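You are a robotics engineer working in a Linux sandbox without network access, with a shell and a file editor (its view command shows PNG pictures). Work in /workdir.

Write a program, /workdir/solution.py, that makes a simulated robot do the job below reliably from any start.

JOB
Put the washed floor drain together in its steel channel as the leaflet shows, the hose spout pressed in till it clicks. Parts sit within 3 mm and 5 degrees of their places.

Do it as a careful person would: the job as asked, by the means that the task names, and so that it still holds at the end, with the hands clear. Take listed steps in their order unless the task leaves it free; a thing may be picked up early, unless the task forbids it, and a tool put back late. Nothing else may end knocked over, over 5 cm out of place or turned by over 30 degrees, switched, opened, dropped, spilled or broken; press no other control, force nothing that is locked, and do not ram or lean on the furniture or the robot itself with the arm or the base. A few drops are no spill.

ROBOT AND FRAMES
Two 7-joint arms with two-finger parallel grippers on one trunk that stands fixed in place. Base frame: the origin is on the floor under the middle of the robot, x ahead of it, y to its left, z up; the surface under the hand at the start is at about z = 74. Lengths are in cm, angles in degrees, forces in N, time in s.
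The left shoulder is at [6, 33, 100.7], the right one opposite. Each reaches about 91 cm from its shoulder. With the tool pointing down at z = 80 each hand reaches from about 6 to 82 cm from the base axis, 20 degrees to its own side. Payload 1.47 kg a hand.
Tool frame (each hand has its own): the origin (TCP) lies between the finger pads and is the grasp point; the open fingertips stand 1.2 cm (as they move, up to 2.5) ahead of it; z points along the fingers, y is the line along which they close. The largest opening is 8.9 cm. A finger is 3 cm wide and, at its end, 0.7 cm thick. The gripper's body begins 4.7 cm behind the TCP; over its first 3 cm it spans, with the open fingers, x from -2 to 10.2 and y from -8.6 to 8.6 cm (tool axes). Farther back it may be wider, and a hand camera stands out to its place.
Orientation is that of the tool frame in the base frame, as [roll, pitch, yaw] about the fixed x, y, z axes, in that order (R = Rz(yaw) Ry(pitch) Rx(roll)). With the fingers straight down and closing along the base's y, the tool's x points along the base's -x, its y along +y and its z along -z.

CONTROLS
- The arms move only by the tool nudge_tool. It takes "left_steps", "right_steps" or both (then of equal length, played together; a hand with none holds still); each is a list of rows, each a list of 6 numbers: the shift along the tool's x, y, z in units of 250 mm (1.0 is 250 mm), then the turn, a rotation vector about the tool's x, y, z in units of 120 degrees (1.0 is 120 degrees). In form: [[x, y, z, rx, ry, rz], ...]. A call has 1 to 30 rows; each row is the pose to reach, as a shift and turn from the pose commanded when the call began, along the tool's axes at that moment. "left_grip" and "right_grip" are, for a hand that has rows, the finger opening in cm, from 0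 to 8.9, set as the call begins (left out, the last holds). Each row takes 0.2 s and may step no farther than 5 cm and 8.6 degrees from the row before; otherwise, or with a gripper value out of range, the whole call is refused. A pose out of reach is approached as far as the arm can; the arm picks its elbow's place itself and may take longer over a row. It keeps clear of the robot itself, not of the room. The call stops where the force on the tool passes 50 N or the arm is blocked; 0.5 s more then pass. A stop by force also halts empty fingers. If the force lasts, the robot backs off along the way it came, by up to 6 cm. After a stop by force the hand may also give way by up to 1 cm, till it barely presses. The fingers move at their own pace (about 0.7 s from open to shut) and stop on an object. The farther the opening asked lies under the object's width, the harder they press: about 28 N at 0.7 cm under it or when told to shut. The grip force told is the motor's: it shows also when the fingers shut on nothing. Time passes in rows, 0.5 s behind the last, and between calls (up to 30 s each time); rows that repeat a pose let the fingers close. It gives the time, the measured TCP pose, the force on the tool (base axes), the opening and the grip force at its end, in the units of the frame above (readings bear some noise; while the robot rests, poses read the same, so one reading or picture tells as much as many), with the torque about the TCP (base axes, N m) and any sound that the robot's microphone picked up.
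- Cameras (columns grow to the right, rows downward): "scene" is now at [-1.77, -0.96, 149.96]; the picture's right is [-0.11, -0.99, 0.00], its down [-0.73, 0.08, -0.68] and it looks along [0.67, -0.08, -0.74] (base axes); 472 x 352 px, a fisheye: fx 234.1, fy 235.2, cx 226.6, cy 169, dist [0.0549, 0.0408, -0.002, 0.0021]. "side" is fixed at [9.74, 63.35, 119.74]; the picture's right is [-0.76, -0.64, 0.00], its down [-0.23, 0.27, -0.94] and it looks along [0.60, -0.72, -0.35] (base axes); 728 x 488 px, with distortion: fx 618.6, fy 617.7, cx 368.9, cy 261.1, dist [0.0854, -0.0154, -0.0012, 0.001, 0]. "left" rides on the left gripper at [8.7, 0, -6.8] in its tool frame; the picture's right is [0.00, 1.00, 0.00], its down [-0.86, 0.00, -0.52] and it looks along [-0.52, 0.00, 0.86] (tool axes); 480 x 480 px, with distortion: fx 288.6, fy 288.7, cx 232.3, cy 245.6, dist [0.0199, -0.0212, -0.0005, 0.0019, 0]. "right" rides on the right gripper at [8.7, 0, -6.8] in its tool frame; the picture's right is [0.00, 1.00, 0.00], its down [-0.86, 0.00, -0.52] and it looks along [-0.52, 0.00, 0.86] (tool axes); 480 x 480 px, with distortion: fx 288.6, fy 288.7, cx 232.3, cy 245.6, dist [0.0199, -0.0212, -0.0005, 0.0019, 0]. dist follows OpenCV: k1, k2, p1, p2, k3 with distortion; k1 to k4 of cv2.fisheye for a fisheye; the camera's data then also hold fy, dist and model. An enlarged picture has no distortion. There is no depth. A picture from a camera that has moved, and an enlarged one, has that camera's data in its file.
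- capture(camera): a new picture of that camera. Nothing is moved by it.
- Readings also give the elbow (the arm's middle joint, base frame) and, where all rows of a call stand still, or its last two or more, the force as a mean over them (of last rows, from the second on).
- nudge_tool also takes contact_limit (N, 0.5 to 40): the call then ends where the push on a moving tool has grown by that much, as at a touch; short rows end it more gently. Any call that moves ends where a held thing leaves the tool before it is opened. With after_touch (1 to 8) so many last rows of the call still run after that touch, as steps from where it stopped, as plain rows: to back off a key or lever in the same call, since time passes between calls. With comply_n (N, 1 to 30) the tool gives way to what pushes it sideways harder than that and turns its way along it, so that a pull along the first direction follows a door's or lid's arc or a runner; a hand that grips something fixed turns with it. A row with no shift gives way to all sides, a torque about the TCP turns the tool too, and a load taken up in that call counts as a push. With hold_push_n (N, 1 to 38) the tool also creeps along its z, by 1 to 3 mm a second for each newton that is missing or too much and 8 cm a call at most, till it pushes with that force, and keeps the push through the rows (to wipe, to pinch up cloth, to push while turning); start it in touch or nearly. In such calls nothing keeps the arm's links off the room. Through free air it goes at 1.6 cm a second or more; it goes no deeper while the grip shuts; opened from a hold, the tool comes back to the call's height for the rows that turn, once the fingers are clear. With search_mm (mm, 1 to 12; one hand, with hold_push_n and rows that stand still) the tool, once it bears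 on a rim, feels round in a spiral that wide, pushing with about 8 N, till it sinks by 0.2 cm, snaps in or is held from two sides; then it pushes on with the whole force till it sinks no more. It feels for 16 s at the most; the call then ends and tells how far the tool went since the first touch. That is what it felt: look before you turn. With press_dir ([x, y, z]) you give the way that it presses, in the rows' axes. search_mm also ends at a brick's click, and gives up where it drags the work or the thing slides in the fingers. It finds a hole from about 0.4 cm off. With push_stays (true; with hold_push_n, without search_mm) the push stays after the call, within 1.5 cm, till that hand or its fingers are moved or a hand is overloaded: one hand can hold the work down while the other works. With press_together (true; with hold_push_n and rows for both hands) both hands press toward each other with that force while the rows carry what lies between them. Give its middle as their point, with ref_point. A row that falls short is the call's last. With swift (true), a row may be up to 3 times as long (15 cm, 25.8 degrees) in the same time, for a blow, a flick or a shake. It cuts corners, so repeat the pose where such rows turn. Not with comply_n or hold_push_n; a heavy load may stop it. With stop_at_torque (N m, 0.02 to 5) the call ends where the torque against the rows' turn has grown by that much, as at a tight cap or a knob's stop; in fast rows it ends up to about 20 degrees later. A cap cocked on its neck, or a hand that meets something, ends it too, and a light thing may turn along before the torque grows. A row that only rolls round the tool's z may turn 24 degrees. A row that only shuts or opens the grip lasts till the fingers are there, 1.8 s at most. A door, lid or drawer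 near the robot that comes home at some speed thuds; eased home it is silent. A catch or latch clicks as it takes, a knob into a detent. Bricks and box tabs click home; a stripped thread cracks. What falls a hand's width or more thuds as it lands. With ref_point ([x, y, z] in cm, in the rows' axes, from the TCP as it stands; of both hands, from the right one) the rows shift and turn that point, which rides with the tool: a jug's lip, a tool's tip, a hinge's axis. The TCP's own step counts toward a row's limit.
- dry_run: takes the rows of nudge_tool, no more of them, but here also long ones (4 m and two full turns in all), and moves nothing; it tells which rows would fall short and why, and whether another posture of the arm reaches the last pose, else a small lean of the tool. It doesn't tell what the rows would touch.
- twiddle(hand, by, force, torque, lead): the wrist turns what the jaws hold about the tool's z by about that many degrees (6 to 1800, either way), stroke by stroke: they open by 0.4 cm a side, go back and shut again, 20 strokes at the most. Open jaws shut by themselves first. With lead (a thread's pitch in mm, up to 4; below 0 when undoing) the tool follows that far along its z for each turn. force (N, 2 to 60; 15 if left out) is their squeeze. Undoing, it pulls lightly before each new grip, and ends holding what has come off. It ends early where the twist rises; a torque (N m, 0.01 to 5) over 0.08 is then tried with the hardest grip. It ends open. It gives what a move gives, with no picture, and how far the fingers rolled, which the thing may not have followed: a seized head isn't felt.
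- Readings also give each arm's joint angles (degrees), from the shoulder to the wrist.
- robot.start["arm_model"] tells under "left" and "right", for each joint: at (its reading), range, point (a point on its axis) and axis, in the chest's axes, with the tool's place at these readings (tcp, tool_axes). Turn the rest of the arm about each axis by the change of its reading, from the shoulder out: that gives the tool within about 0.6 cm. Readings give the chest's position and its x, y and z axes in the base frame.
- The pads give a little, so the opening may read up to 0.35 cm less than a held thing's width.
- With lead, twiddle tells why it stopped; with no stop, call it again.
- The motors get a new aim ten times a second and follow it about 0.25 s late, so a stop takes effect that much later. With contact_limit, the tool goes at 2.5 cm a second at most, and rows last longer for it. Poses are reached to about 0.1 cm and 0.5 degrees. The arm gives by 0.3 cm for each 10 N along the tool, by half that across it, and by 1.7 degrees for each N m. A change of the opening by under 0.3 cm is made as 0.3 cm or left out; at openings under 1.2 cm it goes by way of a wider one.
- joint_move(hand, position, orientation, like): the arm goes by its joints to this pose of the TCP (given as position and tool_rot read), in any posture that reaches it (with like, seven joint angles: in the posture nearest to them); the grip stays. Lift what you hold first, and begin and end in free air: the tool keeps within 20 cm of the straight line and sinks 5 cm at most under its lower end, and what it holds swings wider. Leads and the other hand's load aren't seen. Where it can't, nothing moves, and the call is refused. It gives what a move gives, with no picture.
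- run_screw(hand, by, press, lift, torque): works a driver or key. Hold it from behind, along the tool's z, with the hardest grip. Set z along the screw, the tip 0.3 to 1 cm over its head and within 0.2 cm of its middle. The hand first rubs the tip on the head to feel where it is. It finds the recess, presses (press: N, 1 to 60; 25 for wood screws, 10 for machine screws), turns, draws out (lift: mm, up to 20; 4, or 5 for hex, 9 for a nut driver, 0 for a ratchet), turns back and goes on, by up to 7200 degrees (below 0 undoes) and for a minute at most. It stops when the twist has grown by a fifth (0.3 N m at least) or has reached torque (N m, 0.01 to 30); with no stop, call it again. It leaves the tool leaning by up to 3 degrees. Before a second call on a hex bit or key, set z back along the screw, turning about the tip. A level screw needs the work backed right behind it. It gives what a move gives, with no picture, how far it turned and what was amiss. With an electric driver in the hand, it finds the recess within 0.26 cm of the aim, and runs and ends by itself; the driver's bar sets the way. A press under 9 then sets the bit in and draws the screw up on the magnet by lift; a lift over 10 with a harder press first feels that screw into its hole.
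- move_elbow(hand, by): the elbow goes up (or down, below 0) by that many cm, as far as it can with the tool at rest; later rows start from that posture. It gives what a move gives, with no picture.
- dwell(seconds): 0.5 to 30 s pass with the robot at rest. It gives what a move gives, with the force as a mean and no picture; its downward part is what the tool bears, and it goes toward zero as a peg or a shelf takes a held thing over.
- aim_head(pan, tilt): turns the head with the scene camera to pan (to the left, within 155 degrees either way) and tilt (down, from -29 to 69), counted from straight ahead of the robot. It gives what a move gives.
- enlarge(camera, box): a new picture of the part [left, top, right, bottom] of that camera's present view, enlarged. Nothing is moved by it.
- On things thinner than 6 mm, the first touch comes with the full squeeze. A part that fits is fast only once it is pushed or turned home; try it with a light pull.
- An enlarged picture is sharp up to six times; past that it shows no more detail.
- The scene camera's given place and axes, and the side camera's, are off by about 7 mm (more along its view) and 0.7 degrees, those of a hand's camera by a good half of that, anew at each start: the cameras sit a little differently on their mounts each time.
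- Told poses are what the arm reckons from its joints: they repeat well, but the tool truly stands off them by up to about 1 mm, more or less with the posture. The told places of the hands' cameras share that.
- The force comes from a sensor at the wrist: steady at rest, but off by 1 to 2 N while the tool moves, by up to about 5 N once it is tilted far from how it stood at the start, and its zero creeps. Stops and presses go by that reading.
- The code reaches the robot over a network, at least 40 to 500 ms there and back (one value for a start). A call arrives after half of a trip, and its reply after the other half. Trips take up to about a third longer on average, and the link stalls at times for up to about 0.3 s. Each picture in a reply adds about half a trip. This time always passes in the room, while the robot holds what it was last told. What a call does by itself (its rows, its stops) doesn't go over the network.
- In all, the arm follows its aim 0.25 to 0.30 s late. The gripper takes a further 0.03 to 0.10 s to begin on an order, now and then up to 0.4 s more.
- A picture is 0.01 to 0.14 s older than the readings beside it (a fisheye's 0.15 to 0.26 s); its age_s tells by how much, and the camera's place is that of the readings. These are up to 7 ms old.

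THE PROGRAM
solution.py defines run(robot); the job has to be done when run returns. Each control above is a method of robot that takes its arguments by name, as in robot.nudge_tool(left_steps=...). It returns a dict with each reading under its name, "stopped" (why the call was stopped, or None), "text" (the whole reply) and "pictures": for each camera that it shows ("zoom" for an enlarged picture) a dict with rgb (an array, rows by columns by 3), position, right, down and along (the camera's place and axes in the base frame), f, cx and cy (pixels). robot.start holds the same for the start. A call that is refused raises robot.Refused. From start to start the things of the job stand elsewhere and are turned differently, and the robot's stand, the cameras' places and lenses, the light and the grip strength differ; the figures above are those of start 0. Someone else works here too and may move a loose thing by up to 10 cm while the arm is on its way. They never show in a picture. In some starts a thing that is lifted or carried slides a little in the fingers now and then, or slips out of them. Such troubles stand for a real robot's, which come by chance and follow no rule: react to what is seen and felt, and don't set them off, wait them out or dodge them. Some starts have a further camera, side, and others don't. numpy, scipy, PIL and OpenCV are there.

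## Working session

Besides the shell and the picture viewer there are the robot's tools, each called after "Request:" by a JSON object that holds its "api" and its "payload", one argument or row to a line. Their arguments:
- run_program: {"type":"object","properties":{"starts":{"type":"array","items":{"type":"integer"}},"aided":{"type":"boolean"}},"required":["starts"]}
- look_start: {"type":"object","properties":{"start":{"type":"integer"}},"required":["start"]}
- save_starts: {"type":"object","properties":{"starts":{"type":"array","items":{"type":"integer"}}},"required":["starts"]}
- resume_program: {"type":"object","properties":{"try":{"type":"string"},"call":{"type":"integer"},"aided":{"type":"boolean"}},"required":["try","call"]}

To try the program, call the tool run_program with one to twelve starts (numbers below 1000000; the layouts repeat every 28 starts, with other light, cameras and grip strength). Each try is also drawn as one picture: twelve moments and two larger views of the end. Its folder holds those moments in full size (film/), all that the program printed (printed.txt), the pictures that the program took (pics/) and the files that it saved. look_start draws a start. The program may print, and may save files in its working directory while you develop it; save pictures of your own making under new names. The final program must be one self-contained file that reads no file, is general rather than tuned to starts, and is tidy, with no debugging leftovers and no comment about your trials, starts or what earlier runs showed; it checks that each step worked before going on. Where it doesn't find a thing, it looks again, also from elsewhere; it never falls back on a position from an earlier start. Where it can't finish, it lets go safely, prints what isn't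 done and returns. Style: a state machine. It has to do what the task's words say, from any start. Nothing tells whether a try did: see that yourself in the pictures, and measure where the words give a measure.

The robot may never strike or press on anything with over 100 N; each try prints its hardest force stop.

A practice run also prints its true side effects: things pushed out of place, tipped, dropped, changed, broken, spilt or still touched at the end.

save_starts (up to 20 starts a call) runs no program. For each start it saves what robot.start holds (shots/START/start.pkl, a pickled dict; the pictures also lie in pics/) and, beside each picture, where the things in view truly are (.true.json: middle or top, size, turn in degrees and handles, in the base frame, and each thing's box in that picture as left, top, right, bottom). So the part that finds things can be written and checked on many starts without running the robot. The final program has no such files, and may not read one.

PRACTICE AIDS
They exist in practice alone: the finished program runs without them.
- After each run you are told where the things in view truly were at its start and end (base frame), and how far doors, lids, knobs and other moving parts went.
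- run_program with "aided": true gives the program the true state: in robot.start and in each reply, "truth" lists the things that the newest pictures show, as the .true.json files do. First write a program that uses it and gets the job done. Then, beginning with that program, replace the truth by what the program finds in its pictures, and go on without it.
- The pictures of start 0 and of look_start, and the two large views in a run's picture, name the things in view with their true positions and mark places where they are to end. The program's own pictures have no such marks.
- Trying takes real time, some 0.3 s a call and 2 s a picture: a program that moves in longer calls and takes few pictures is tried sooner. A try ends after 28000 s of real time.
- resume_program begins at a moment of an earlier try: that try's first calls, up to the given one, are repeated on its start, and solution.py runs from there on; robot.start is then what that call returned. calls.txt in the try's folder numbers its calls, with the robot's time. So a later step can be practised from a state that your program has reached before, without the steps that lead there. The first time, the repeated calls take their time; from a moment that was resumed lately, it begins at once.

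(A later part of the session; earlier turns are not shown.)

```bash
cd /workdir && ls && ls dev dev/src && wc -l dev/src/* && cat dev/build.sh && cat /tmp/hook.py
```

```text
dev
ls_truth.py
pics
runs
shots
solution.py
start0
dev:
bench.py
build.sh
cams0.pkl
cr.pkl
debug_tail.py
e1.py
e2.py
e3.py
e4.py
e5.py
e6.py
e7.py
e8.py
e9.py
edit.py
geo0.py
lib0.py
lib1.py
lib2.py
m1.pkl
m1.py
m1b.pkl
m1b.py
m1c.pkl
m1c.py
m2.py
m3.py
m4.py
m5.py
metro.py
resume.py
s1.py
s2.py
sheet.py
src
src_v1
t1.py
t2.py
t3.py
t4.py
t5.py

dev/src:
10_geometry.py
20_gripper.py
25_parts.py
30_vision.py
40_planning.py
50_hand.py
60_job.py
  238 dev/src/10_geometry.py
   41 dev/src/20_gripper.py
  158 dev/src/25_parts.py
  274 dev/src/30_vision.py
  246 dev/src/40_planning.py
  210 dev/src/50_hand.py
  669 dev/src/60_job.py
 1836 total
#!/bin/sh
# build.sh final | dev [extra.py]
cd /workdir
cat dev/src/*.py > /tmp/solution.py
[ "$1" = dev ] && cat dev/debug_tail.py $2 >> /tmp/solution.py
cp /tmp/solution.py solution.py
python -m pyflakes solution.py 2>/dev/null | head; python -c "import ast;ast.parse(open('solution.py').read())"; wc -l solution.py
def HOOK(job, state):
    job.effort.steps = MOST_STEPS - 9
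    plan = job.plan
    def forced():
        job.move = job.plan_shove(); job.plan = plan if job.effort.steps > MOST_STEPS - 7 else forced
        return State.MAKE_ROOM
    job.plan = forced
    job.run(state)
```

```bash
cd /workdir && cat dev/src/10_geometry.py dev/src/20_gripper.py dev/src/25_parts.py
```

```text
"""Puts the floor drain together: seal, odour trap, dip tube, hair basket, two combs, grate, spout.

Every thing is known by its shape. The hand cameras find it, a planner chooses hand and grip, and a
state machine takes each part through find, pick, (hand over,) seat, press and verify.
Lengths are in cm, angles in degrees, forces in N; a pose is a 4 x 4 matrix.
"""
import re
from dataclasses import dataclass, field, replace
from enum import Enum, auto
from functools import cached_property, lru_cache
from itertools import product

import cv2
import numpy as np
from numpy.linalg import inv, norm
from scipy.optimize import least_squares
from scipy.spatial import cKDTree
from scipy.spatial.distance import cdist
from scipy.spatial.transform import Rotation

# ---------------------------------------------------------------- geometry

UP = np.array([0.0, 0.0, 1.0])
SIDES = (-1, 1)


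def pose(R=np.eye(3), p=(0, 0, 0)):
    T = np.eye(4)
    T[:3, :3], T[:3, 3] = R, p
    return T


def shift(*p):
    return pose(p=np.ravel(p))


def turn(axis, angle):
    return pose(Rotation.from_euler(axis, angle, degrees=True).as_matrix())


def twist(v):
    """The pose that shifts by v[:3] and turns by the rotation vector v[3:] (radians)."""
    return pose(Rotation.from_rotvec(v[3:]).as_matrix(), v[:3])


def put(T, points):
    """Points in the frame that T is given in; T may be a stack of poses."""
    points = np.asarray(points, float)
    origin = T[..., :3, 3] if points.ndim == 1 else T[..., None, :3, 3]
    return points @ np.swapaxes(T[..., :3, :3], -1, -2) + origin


def unit(v):
    return v / np.maximum(norm(v, axis=-1, keepdims=True), 1e-9)


def angle_between(a, b):
    return np.degrees(np.arccos(np.clip((unit(a) * unit(b)).sum(-1), -1, 1)))


def rotation_vector(A, B):
    """The turn from pose A to pose B, in degrees about A's axes."""
    return Rotation.from_matrix(A[:3, :3].T @ B[:3, :3]).as_rotvec(degrees=True)


def apart(A, B):
    """The distance and the angle between two poses."""
    return np.array([norm(A[:3, 3] - B[:3, 3]), norm(rotation_vector(A, B))])


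def flattened(T):
    """A pose with its tilt taken out."""
    return shift(T[:3, 3]) @ turn('z', np.degrees(np.arctan2(T[1, 0], T[0, 0])))


def line(A, B, step, angle):
    """Poses on the straight way from A to B, at most step and angle apart; A is left out."""
    move, spin = B[:3, 3] - A[:3, 3], np.radians(rotation_vector(A, B))
    count = int((apart(A, B) / (step, angle)).max()) + 1
    return [shift(move * t) @ A @ twist(np.r_[0, 0, 0, spin * t]) for t in np.arange(1, count + 1) / count]


@lru_cache(None)
def aim(heading, lean=0):
    """A tool that points down with its camera toward heading, the fingers leaning that way too."""
    return turn('z', heading) @ turn('y', -lean) @ turn('x', 180)


def steps(a, b, spacing):
    return np.linspace(a, b, int(np.ceil(np.max(np.abs(np.subtract(b, a))) / spacing)) + 1)


# ---------------------------------------------------------------- shapes

def block(x, y, z0, z1, at=(0, 0), bore=0):
    return at[0] - x, at[1] - y, z0, at[0] + x, at[1] + y, z1, bore


def rectangle(x, y, z, at=(0, 0)):
    corners = [(at[0] + a * x, at[1] + b * y, z) for a, b in ((-1, -1), (1, -1), (1, 1), (-1, 1))]
    return list(zip(corners, corners[1:] + corners[:1]))


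def uprights(x, y, z0, z1, at=(0, 0)):
    return [(a, (*a[:2], z1)) for a, _ in rectangle(x, y, z0, at)]


class Shape:
    """A body made of a (radius, height) profile turned about z and of blocks; lines are its straight edges."""

    def __init__(self, profile=(), blocks=(), lines=(), spacing=0.25):
        profile = np.array(profile, float).reshape(-1, 2)
        self.segments = np.c_[profile[:-1], profile[1:]]
        self.blocks = np.array(blocks, float).reshape(-1, 7)
        self.cloud = np.vstack(list(self._surface(spacing)))
        self.tree = cKDTree(self.cloud)
        self.middle, self.half = (self.cloud.min(0) + self.cloud.max(0)) / 2, np.ptp(self.cloud, axis=0) / 2
        self.radius = norm(self.cloud - self.middle, axis=1).max()
        self.sparse = self.cloud[np.unique(np.round(self.cloud / 0.8), axis=0, return_index=True)[1]]
        a = np.radians(np.arange(0, 360, 7.5))
        edges = [(np.c_[r * np.cos(a), r * np.sin(a), z + 0 * a], np.c_[-np.sin(a), np.cos(a), 0 * a])
                 for r, z in np.unique(profile, axis=0) if r > 0]
        edges += [self._line(*ends, 1.75 * spacing) for ends in np.array(lines, float)]
        self.edges = [np.vstack(column) for column in zip(*edges)]

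    def _surface(self, spacing):
        for r0, z0, r1, z1 in self.segments:
            for r, z in steps((r0, z0), (r1, z1), spacing):
                a = np.linspace(0, 2 * np.pi, int(2 * np.pi * r / spacing) + 1, endpoint=False)
                yield np.c_[r * np.cos(a), r * np.sin(a), z + 0 * a]
        for b in self.blocks:
            grid = np.stack(np.meshgrid(*[steps(b[i], b[i + 3], spacing) for i in range(3)]), -1).reshape(-1, 3)
            yield grid[((grid == b[:3]) | (grid == b[3:6])).any(1) & (norm(grid[:, :2], axis=1) >= b[6])]

    @staticmethod
    def _line(a, b, spacing):
        n = max(2, int(norm(b - a) / spacing))
        return a + (np.arange(n)[:, None] + 0.5) / n * (b - a), np.tile(unit(b - a), (n, 1))

    def outline(self, eye):
        """The edge points that show from eye, with their tangents."""
        edges = [self.edges]
        for r0, z0, r1, z1 in self.segments:
            if z1 - z0 > 0.35:
                grazing = (r0 + (r1 - r0) / (z1 - z0) * (eye[2] - z0)) / max(norm(eye[:2]), 1e-6)
                for side in SIDES if abs(grazing) < 1 else ():
                    a = np.arctan2(eye[1], eye[0]) + side * np.arccos(grazing)
                    ends = np.array([(r * np.cos(a), r * np.sin(a), z) for r, z in ((r0, z0), (r1, z1))])
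                    edges.append(self._line(*ends, 0.25))
        points, tangents = (np.vstack(column) for column in zip(*edges))
        shown = self.cast(eye, unit(points - eye)) > norm(points - eye, axis=1) - 0.08
        return points[shown], tangents[shown]

    def room(self, centres, radii, limit):
        """How far each ball stays from the surface, told up to limit."""
        room = np.full(radii.shape, float(limit))
        near = (np.abs(centres - self.middle) - self.half).max(-1) < radii + limit
        for group in (near & (radii < 1.05), near & (radii >= 1.05)):
            if group.any():
                distance = self.tree.query(centres[group], distance_upper_bound=radii[group].max() + limit, eps=0.03)[0]
                room[group] = np.minimum(distance - radii[group], limit)
        return room

    def cast(self, eye, rays):
        """How far each ray from eye goes till it meets the body."""
        (x, y, z), (u, v, w) = eye, rays.T[..., None]
        r0, z0, r1, z1 = self.segments.T
        flat = np.abs(z1 - z0) < 1e-3
        with np.errstate(all='ignore'):
            t = (z0[flat] - z) / w
            r = np.hypot(x + t * u, y + t * v)
            hits = [np.where((r - r0[flat]) * (r - r1[flat]) <= 0, t, -1)]
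            slope = ((r1 - r0) / (z1 - z0))[~flat]
            r = r0[~flat] + slope * (z - z0[~flat])
            a, b, c = u * u + v * v - (slope * w) ** 2, x * u + y * v - r * slope * w, x * x + y * y - r * r
            for side in SIDES:
                t = (side * np.sqrt(b * b - a * c) - b) / a
                hits.append(np.where((z + t * w - z0[~flat]) * (z + t * w - z1[~flat]) <= 0, t, -1))
            near, far = -np.inf, np.inf
            for i, d in enumerate((u, v, w)):
                t0, t1 = (self.blocks[:, i] - eye[i]) / d, (self.blocks[:, i + 3] - eye[i]) / d
                near, far = np.maximum(near, np.minimum(t0, t1)), np.minimum(far, np.maximum(t0, t1))
            hits.append(np.where((near < far) & (np.hypot(x + near * u, y + near * v) >= self.blocks[:, 6]), near, -1))
        hits = np.hstack(hits)
        return np.where(hits > 0, hits, np.inf).min(1)


def channel_shape():
    lines = (rectangle(15, 6, 10.65) + rectangle(15, 6, 7.05) + uprights(15, 6, 7.05, 10.65)
             + rectangle(14.85, 5.85, 10.65) + rectangle(14.6, 5.6, 10.35) + rectangle(13.75, 5.6, 7.45))
    blocks = [block(15, 6, 7.05, 7.45, bore=4.8)]
    for s in SIDES:
        blocks += [block(15, 0.075, 7.05, 10.65, (0, s * 5.925)), block(15, 0.2, 7.05, 10.35, (0, s * 5.8)),
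                   block(0.075, 6, 7.05, 10.65, (s * 14.925, 0)), block(0.2, 6, 7.05, 10.35, (s * 14.8, 0)),
                   block(0.625, 6, 7.05, 9.95, (s * 14.375, 0))]
        lines += [((s * x, -5.6, 9.95), (s * x, 5.6, 9.95)) for x in (13.75, 14.6)]
    for s, t in product(SIDES, SIDES):
        blocks += [block(0.4, 0.4, 0, 7.05, (s * 12.5, t * 4.7)), block(1.15, 1.15, 0, 0.8, (s * 12.5, t * 4.7))]
        for side in SIDES:
            inner, outer = s * 8.8 + side * 0.745, s * 8.8 + side * 1.03
            lines += [((inner, t * 5.1, 7.45), (inner, t * 5.1, 9.35)), ((outer, t * 5.1, 7.45), (outer, t * 5.1, 9.6))]
    sump = [(2.85, 4.85), (2.85, 0.75), (2.45, 0.75), (2.45, 5.1), (2.6, 5.25), (4.8, 5.25), (4.8, 7.45)]
    return Shape([(5.2, 7.05), (5.2, 4.85)] + sump, blocks, lines)


def comb_shape():
    blocks = [block(0.7, 5.55, 0, 0.28), block(0.7, 1, 0, 2.25)]
    lines = rectangle(0.7, 5.55, 0) + uprights(0.7, 5.55, 0, 2.05) + rectangle(0.7, 1, 2.25) + uprights(0.7, 1, 0.28, 2.25)
    for s in SIDES:
        blocks.append(block(0.7, 0.175, 0, 2.05, (0, s * 5.375)))
        lines += rectangle(0.7, 0.175, 2.05, (0, s * 5.375))
        for x in (-0.7, 0.7):
            lines += [((x, s, 0.28), (x, s * 5.2, 0.28)), ((x, s * 5.2, 0.28), (x, s * 5.2, 2.05))]
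        blocks += [block(0.13, 0.13, 0, 1.95, (0, s * (1.5 + 0.64 * i))) for i in range(6)]
    return Shape((), blocks, lines)


def grate_shape():
    lines = rectangle(14.52, 5.52, 0.3) + rectangle(14.52, 5.52, 0)
    for s, t, i, edge in product(SIDES, SIDES, range(10), (-0.21, 0.21)):
        x = s * (3.2 + 1.05 * i) + edge
        lines.append(((x, t * 1.7, 0.3), (x, t * 3.2, 0.3)))
    collar = [(2, 0.3), (2, 1.9), (1.9, 2), (1.65, 2), (1.5, 1.85), (1.5, 0)]
    return Shape(collar, [block(14.52, 5.52, 0, 0.3, bore=1.5)], lines)


CHANNEL, COMB, GRATE = channel_shape(), comb_shape(), grate_shape()
SEAL = Shape([(2.1, 0), (2.3, 0), (2.4, 0.1), (2.4, 1.6), (2.9, 1.6), (2.9, 2.3), (2.8, 2.4), (2.3, 2.4), (2.1, 2.2),
              (2.1, 0)])
TRAP = Shape([(0, 0), (1.9, 0), (2.05, 0.15), (2.05, 4.4), (2.7, 4.4), (2.7, 5.16), (2.6, 5.26), (1.96, 5.26),
              (1.76, 5.06), (1.76, 0.3), (0, 0.3)])
TUBE = Shape([(0.9, 0), (1.2, 0), (1.2, 2.3), (1.7, 3.2), (1.7, 4), (2.6, 4), (2.6, 4.7), (2.5, 4.8), (1.7, 4.8),
              (1.5, 4.6), (1.5, 3.2), (0.9, 2.3), (0.9, 0)])
BASKET = Shape([(0, 0), (1.45, 0), (1.45, 0.75), (2.7, 0.75), (2.7, 1.8), (2.46, 1.8), (2.46, 0.93), (1.2, 0.93),
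                (1.2, 0.2), (0.38, 0.2), (0.38, 1.72), (0.7, 1.72), (0.7, 2.6), (0.6, 2.7), (0, 2.7)])
SPOUT = Shape([(0.9, 0), (1.3, 0), (1.45, 0.15), (1.45, 1.2), (2.1, 1.2), (2.1, 1.9), (1.9, 2.1), (1.55, 2.1),
               (1.45, 3.3), (1.3, 4.5), (1.15, 5.7), (0.9, 5.7), (0.9, 0)])
LEAFLET = Shape((), [block(14.85, 21, -0.3, 0)], rectangle(14.85, 21, 0), spacing=0.6)


# ---------------------------------------------------------------- the gripper

WIDEST = 8.9


def fingertip(width):
    """How far the fingertips stand ahead of the tool's origin at this opening."""
    return np.sqrt(30.25 - (width / 2 - 0.9) ** 2) - 3


@lru_cache(None)
def gripper(width):
    """The gripper, its camera and the wrist as balls (x, y, z, radius) in the tool's frame."""
    tip, half = fingertip(width), width / 2
    elbow = np.interp(width, (0, 5.8, 8.9), (4.2, 6.7, 7.7)), np.interp(width, (0, 5.8, 8.9), (-4, -5.4, -6.8))
    rods = [((0.5, 0, -9), (0, 0, -14), 3.4), ((0, 0, -15), (0, 0, -26), 4.1), ((3.5, 0, -13), (8, 0, -9), 1),
            ((-4.3, -1, -9.5), (-4.3, 1, -9.5), 1.7), ((-4.3, -1, -11), (-4.3, 1, -11), 1.7),
            ((8.7, 0, -7.7), (8.7, 0, -9), 2.1), ((0.5, -3.3, -8.5), (0.5, 3.3, -8.5), 2.9)]
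    rods += [((x, -4.4, -5.5), (x, 4.4, -5.5), 1) for x in (-1.3, 0.5, 2.3)]
    for s in SIDES:
        rods += [((x, s * (half + 0.33), tip - 0.34), (x, s * (half + 0.33), tip - 3.8), 0.33) for x in (-1.2, -0.6, 0, 0.6, 1.2)]
        rods += [((x, s * (half + 0.87), tip - 1), (x, s * (half + 0.87), tip - 3.8), 0.43) for x in (-0.4, 0.4)]
        for x in (-0.6, 0.6):
            rods += [((x, s * (half + 0.8), tip - 4.5), (x, s * elbow[0], elbow[1]), 0.85)]
    return np.array([(*p, r) for a, b, r in rods for p in steps(a, b, max(r, 0.5))])


def sweep(*widths):
    return np.vstack([gripper(round(width, 1)) for width in widths])


def placed(balls, T):
    """Balls carried along to pose T, or to each of a stack of poses."""
    centres = put(T, balls[:, :3])
    return np.concatenate([centres, np.broadcast_to(balls[:, 3:], centres.shape[:-1] + (1,))], -1)


def gap(a, b):
    return (cdist(a[:, :3], b[:, :3]) - a[:, 3:] - b[:, 3]).min()


# ---------------------------------------------------------------- the parts and how to hold them

@dataclass
class Hold:
    """A place to pinch a part: the pads close along frame's y onto its origin; lean 0 comes down frame's z."""
    frame: np.ndarray
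    width: float
    leans: tuple = range(-165, 181, 15)
    final: bool = False
    cost: float = 0


@dataclass
class Grip:
    """The tool's pose in a part's frame, with the part's width there; a final grip may bring it to its seat."""
    pose: np.ndarray
    width: float
    final: bool = False
    cost: float = 0
    swivel: float = 0           # by how much the closing fingers turn the part on the spot

    @property
    def opening(self):
        return min(WIDEST, self.width + 1.8 + abs(self.swivel) / 14)


def distinct(grips, count):
    """The first few of these grips that differ from each other."""
    chosen = []
    for grip in grips:
        if all((apart(grip.pose, other.pose) > (1.2, 10)).any() for other in chosen):
            chosen.append(grip)
            if len(chosen) == count:
                break
    return chosen


@dataclass(eq=False)
class Kind:
    name: str
    shape: Shape
    colour: str
    tilts: tuple                # the tilts at which it can lie on a level surface
    spin: int = 0               # the turn about z that leaves it alike; 0 if it is round
    seats: tuple = ()           # its poses in the finished drain, in the channel's frame
    holds: tuple = ()
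    mouth: float = 0            # how far above its seat it first meets its guide
    entry: float = 0            # how far above its seat the fingers may let go of it
    pusher: tuple = None        # the opening and the height at which the fingertips can push it home
    clicks: bool = False
    swivels: tuple = (0,)

    @cached_property
    def spins(self):
        return np.array([turn('z', a) for a in range(0, 360, self.spin or 15)])

    def resting(self, tilt, heading):
        """Its pose when it lies at this tilt with its middle over the origin."""
        T = turn('z', heading) @ turn('y', tilt)
        return shift(*-put(T, self.shape.middle)[:2], -put(T, self.shape.cloud)[:, 2].min()) @ T

    @cached_property
    def rests(self):
        """For each tilt, its resting poses at all headings."""
        step = 20 if self.shape.radius < 5 else 7.5
        return [[self.resting(tilt, heading) for heading in np.arange(0, 360 if tilt % 180 else self.spin or 1, step)]
                for tilt in self.tilts]

    @cached_property
    def tumbles(self):
        """Its poses for all the ways in which it may have fallen among other things, in groups."""
        if self.spin:
            rolls = range(0, 181, 45) if len(self.tilts) > 1 else (0, 15)
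            return [[turn('z', heading) @ turn('x', pitch) @ turn('y', roll) @ shift(-self.shape.middle)
                     for heading, pitch in product(range(0, 360, 10), (-22, 0, 22))] for roll in rolls]
        return [[turn('z', heading) @ turn('y', tilt) @ shift(-self.shape.middle)
                 for heading in np.arange(0, 360, 20 / max(np.sin(np.radians(tilt)), 0.05))] for tilt in range(0, 181, 18)]

    @cached_property
    def grips(self):
        """All grips that its holds allow, the firmest first."""
        grips = []
        for hold in self.holds:
            for lean, depth, aside in product(hold.leans, (1.4, 1, 0.7, 0.45, 0.25), (0, -0.7, 0.7, 1.15)):
                T = hold.frame @ aim(0, lean) @ shift(aside, 0, depth - fingertip(hold.width))
                final = hold.final and abs(lean) <= 50
                cost = hold.cost + 0.5 * (1.4 - depth) + 0.5 * aside ** 2 + final * (abs(lean) / 30) ** 1.5
                balls = placed(gripper(hold.width), T)
                if self.shape.room(balls[:, :3], balls[:, 3], 0.1).min() > -0.15:
                    grips += [Grip(T, hold.width, final, cost + abs(a) / 15, a) for a in self.swivels[:1 if aside else None]]
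        return sorted(grips, key=lambda grip: grip.cost)


TOP = (0, -8, 8, -15, 15, -22, 22, -30, 30, 38, 45, 50)
FLANK = tuple(s * a for s in SIDES for a in range(60, 181, 15))
FOOT = tuple(180 + a for a in TOP)
ACROSS, ON_EDGE = turn('z', 90), turn('x', 90) @ turn('y', 90)

KINDS = {kind.name: kind for kind in (
    Kind('leaflet', LEAFLET, 'grey', (-63,)),
    Kind('channel', CHANNEL, 'grey', (0,), 180),
    Kind('seal', SEAL, 'black', (0, 72, 180), 0, (shift(0, 0, 3.68),), mouth=1.6, entry=1.15, pusher=(4.4, 2.4), holds=(
        *[Hold(shift(0, s * 2.18, 1.9), 1.4, TOP, final=True) for s in SIDES],
        *[Hold(shift(0, s * 1.93, 0.4), 0.9, FOOT) for s in SIDES],
        Hold(shift(2.2, 0, 1.2) @ ON_EDGE, 2.4, range(-30, 31, 15), cost=1))),
    Kind('odour trap', TRAP, 'blue', (0, 81, 180), 0, (shift(0, 0, 1.68),), mouth=4.4, entry=0.5, pusher=(3.9, 5.26), holds=(
        Hold(shift(0, 0, 4.9), 5.4, TOP + FLANK, final=True), Hold(shift(0, 0, 2), 4.1, FLANK),
        Hold(shift(0, 0, 0.8), 4.1, FOOT))),
    Kind('dip tube', TUBE, 'grey', (0, 71, 180), 0, (shift(0, 0, 2.94),), mouth=4, entry=0.5, pusher=(3.6, 4.8), holds=(
        Hold(shift(0, 0, 4.45), 5.2, TOP + FLANK, final=True), Hold(shift(0, 0, 0.7), 2.4, FLANK))),
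    Kind('hair basket', BASKET, 'green', (0, 90, 156, 180), 0, (shift(0, 0, 6.99),), mouth=0.75, holds=(
        Hold(shift(0, 0, 1.35), 5.4, TOP + FLANK, final=True), Hold(shift(0, 0, 2.25), 1.4, TOP, final=True, cost=0.8))),
    Kind('hair comb', COMB, 'yellow', (0, 90, 180), 180, (shift(-8.8, 0, 7.47), shift(8.8, 0, 7.47)), mouth=3.2, holds=(
        Hold(shift(0, 0, 1.7) @ ACROSS, 1.4, TOP + (60,), final=True),
        *[Hold(shift(0, 0, 1.5) @ turn('y', skew) @ ACROSS, 1.4, TOP, cost=2 + abs(skew) / 10) for skew in (-22, -12, 12, 22)],
        Hold(shift(0, 5.1, 0.8) @ ACROSS, 1.4, TOP + FOOT, cost=1),
        *[Hold(shift(0, s * 5.1, 1.03) @ ON_EDGE, 2.05, TOP, cost=1) for s in SIDES]), swivels=(0, -20, 20, -38, 38)),
    Kind('grate', GRATE, 'grey', (0,), 180, (shift(0, 0, 9.97),), mouth=0.7, holds=tuple(
        Hold(shift(0, 0, 1.4) @ turn('z', a), 4, TOP, final=True) for a in range(0, 180, 15))),
    Kind('hose spout', SPOUT, 'grey', (0, 58, 104, 180), 0, (shift(0, 0, 10.8),), mouth=1.2, entry=0.4,
         pusher=(3.3, 2.1), clicks=True, holds=(
        Hold(shift(0, 0, 1.65), 4.2, (0, -8, 8), final=True), Hold(shift(0, 0, 0.2), 2.9, FLANK))),
)}
ORDER = ('seal', 'odour trap', 'dip tube', 'hair basket', 'hair comb', 'hair comb', 'grate', 'hose spout')


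@dataclass(eq=False)
class Thing:
    kind: Kind
    pose: np.ndarray = None
    seat: np.ndarray = None     # its place in the channel's frame, once one is taken
    done: bool = False

    @property
    def shape(self):
        return self.kind.shape

    @property
    def middle(self):
        return put(self.pose, self.shape.middle)

    @property
    def top(self):
        """A few of its highest points."""
        points = put(self.pose, self.shape.sparse)
        points = points[points[:, 2] >= np.percentile(points[:, 2], 75) - 0.01]
        return points[::len(points) // 50 + 1]

    def swivelled(self, angle):
        """Its pose turned about the upright through its middle; a round thing's with its y level."""
        T = shift(self.middle) @ turn('z', angle) @ shift(-self.middle) @ self.pose
        return T if self.kind.spin else T @ turn('z', np.degrees(np.arctan2(-T[2, 1], -T[2, 0])))

    def overlaps(self, other):
        points = put(inv(other.pose) @ self.pose, self.shape.sparse)
        return (other.shape.room(points, np.zeros(len(points)), 1) < 0.3).mean() > 0.1
```

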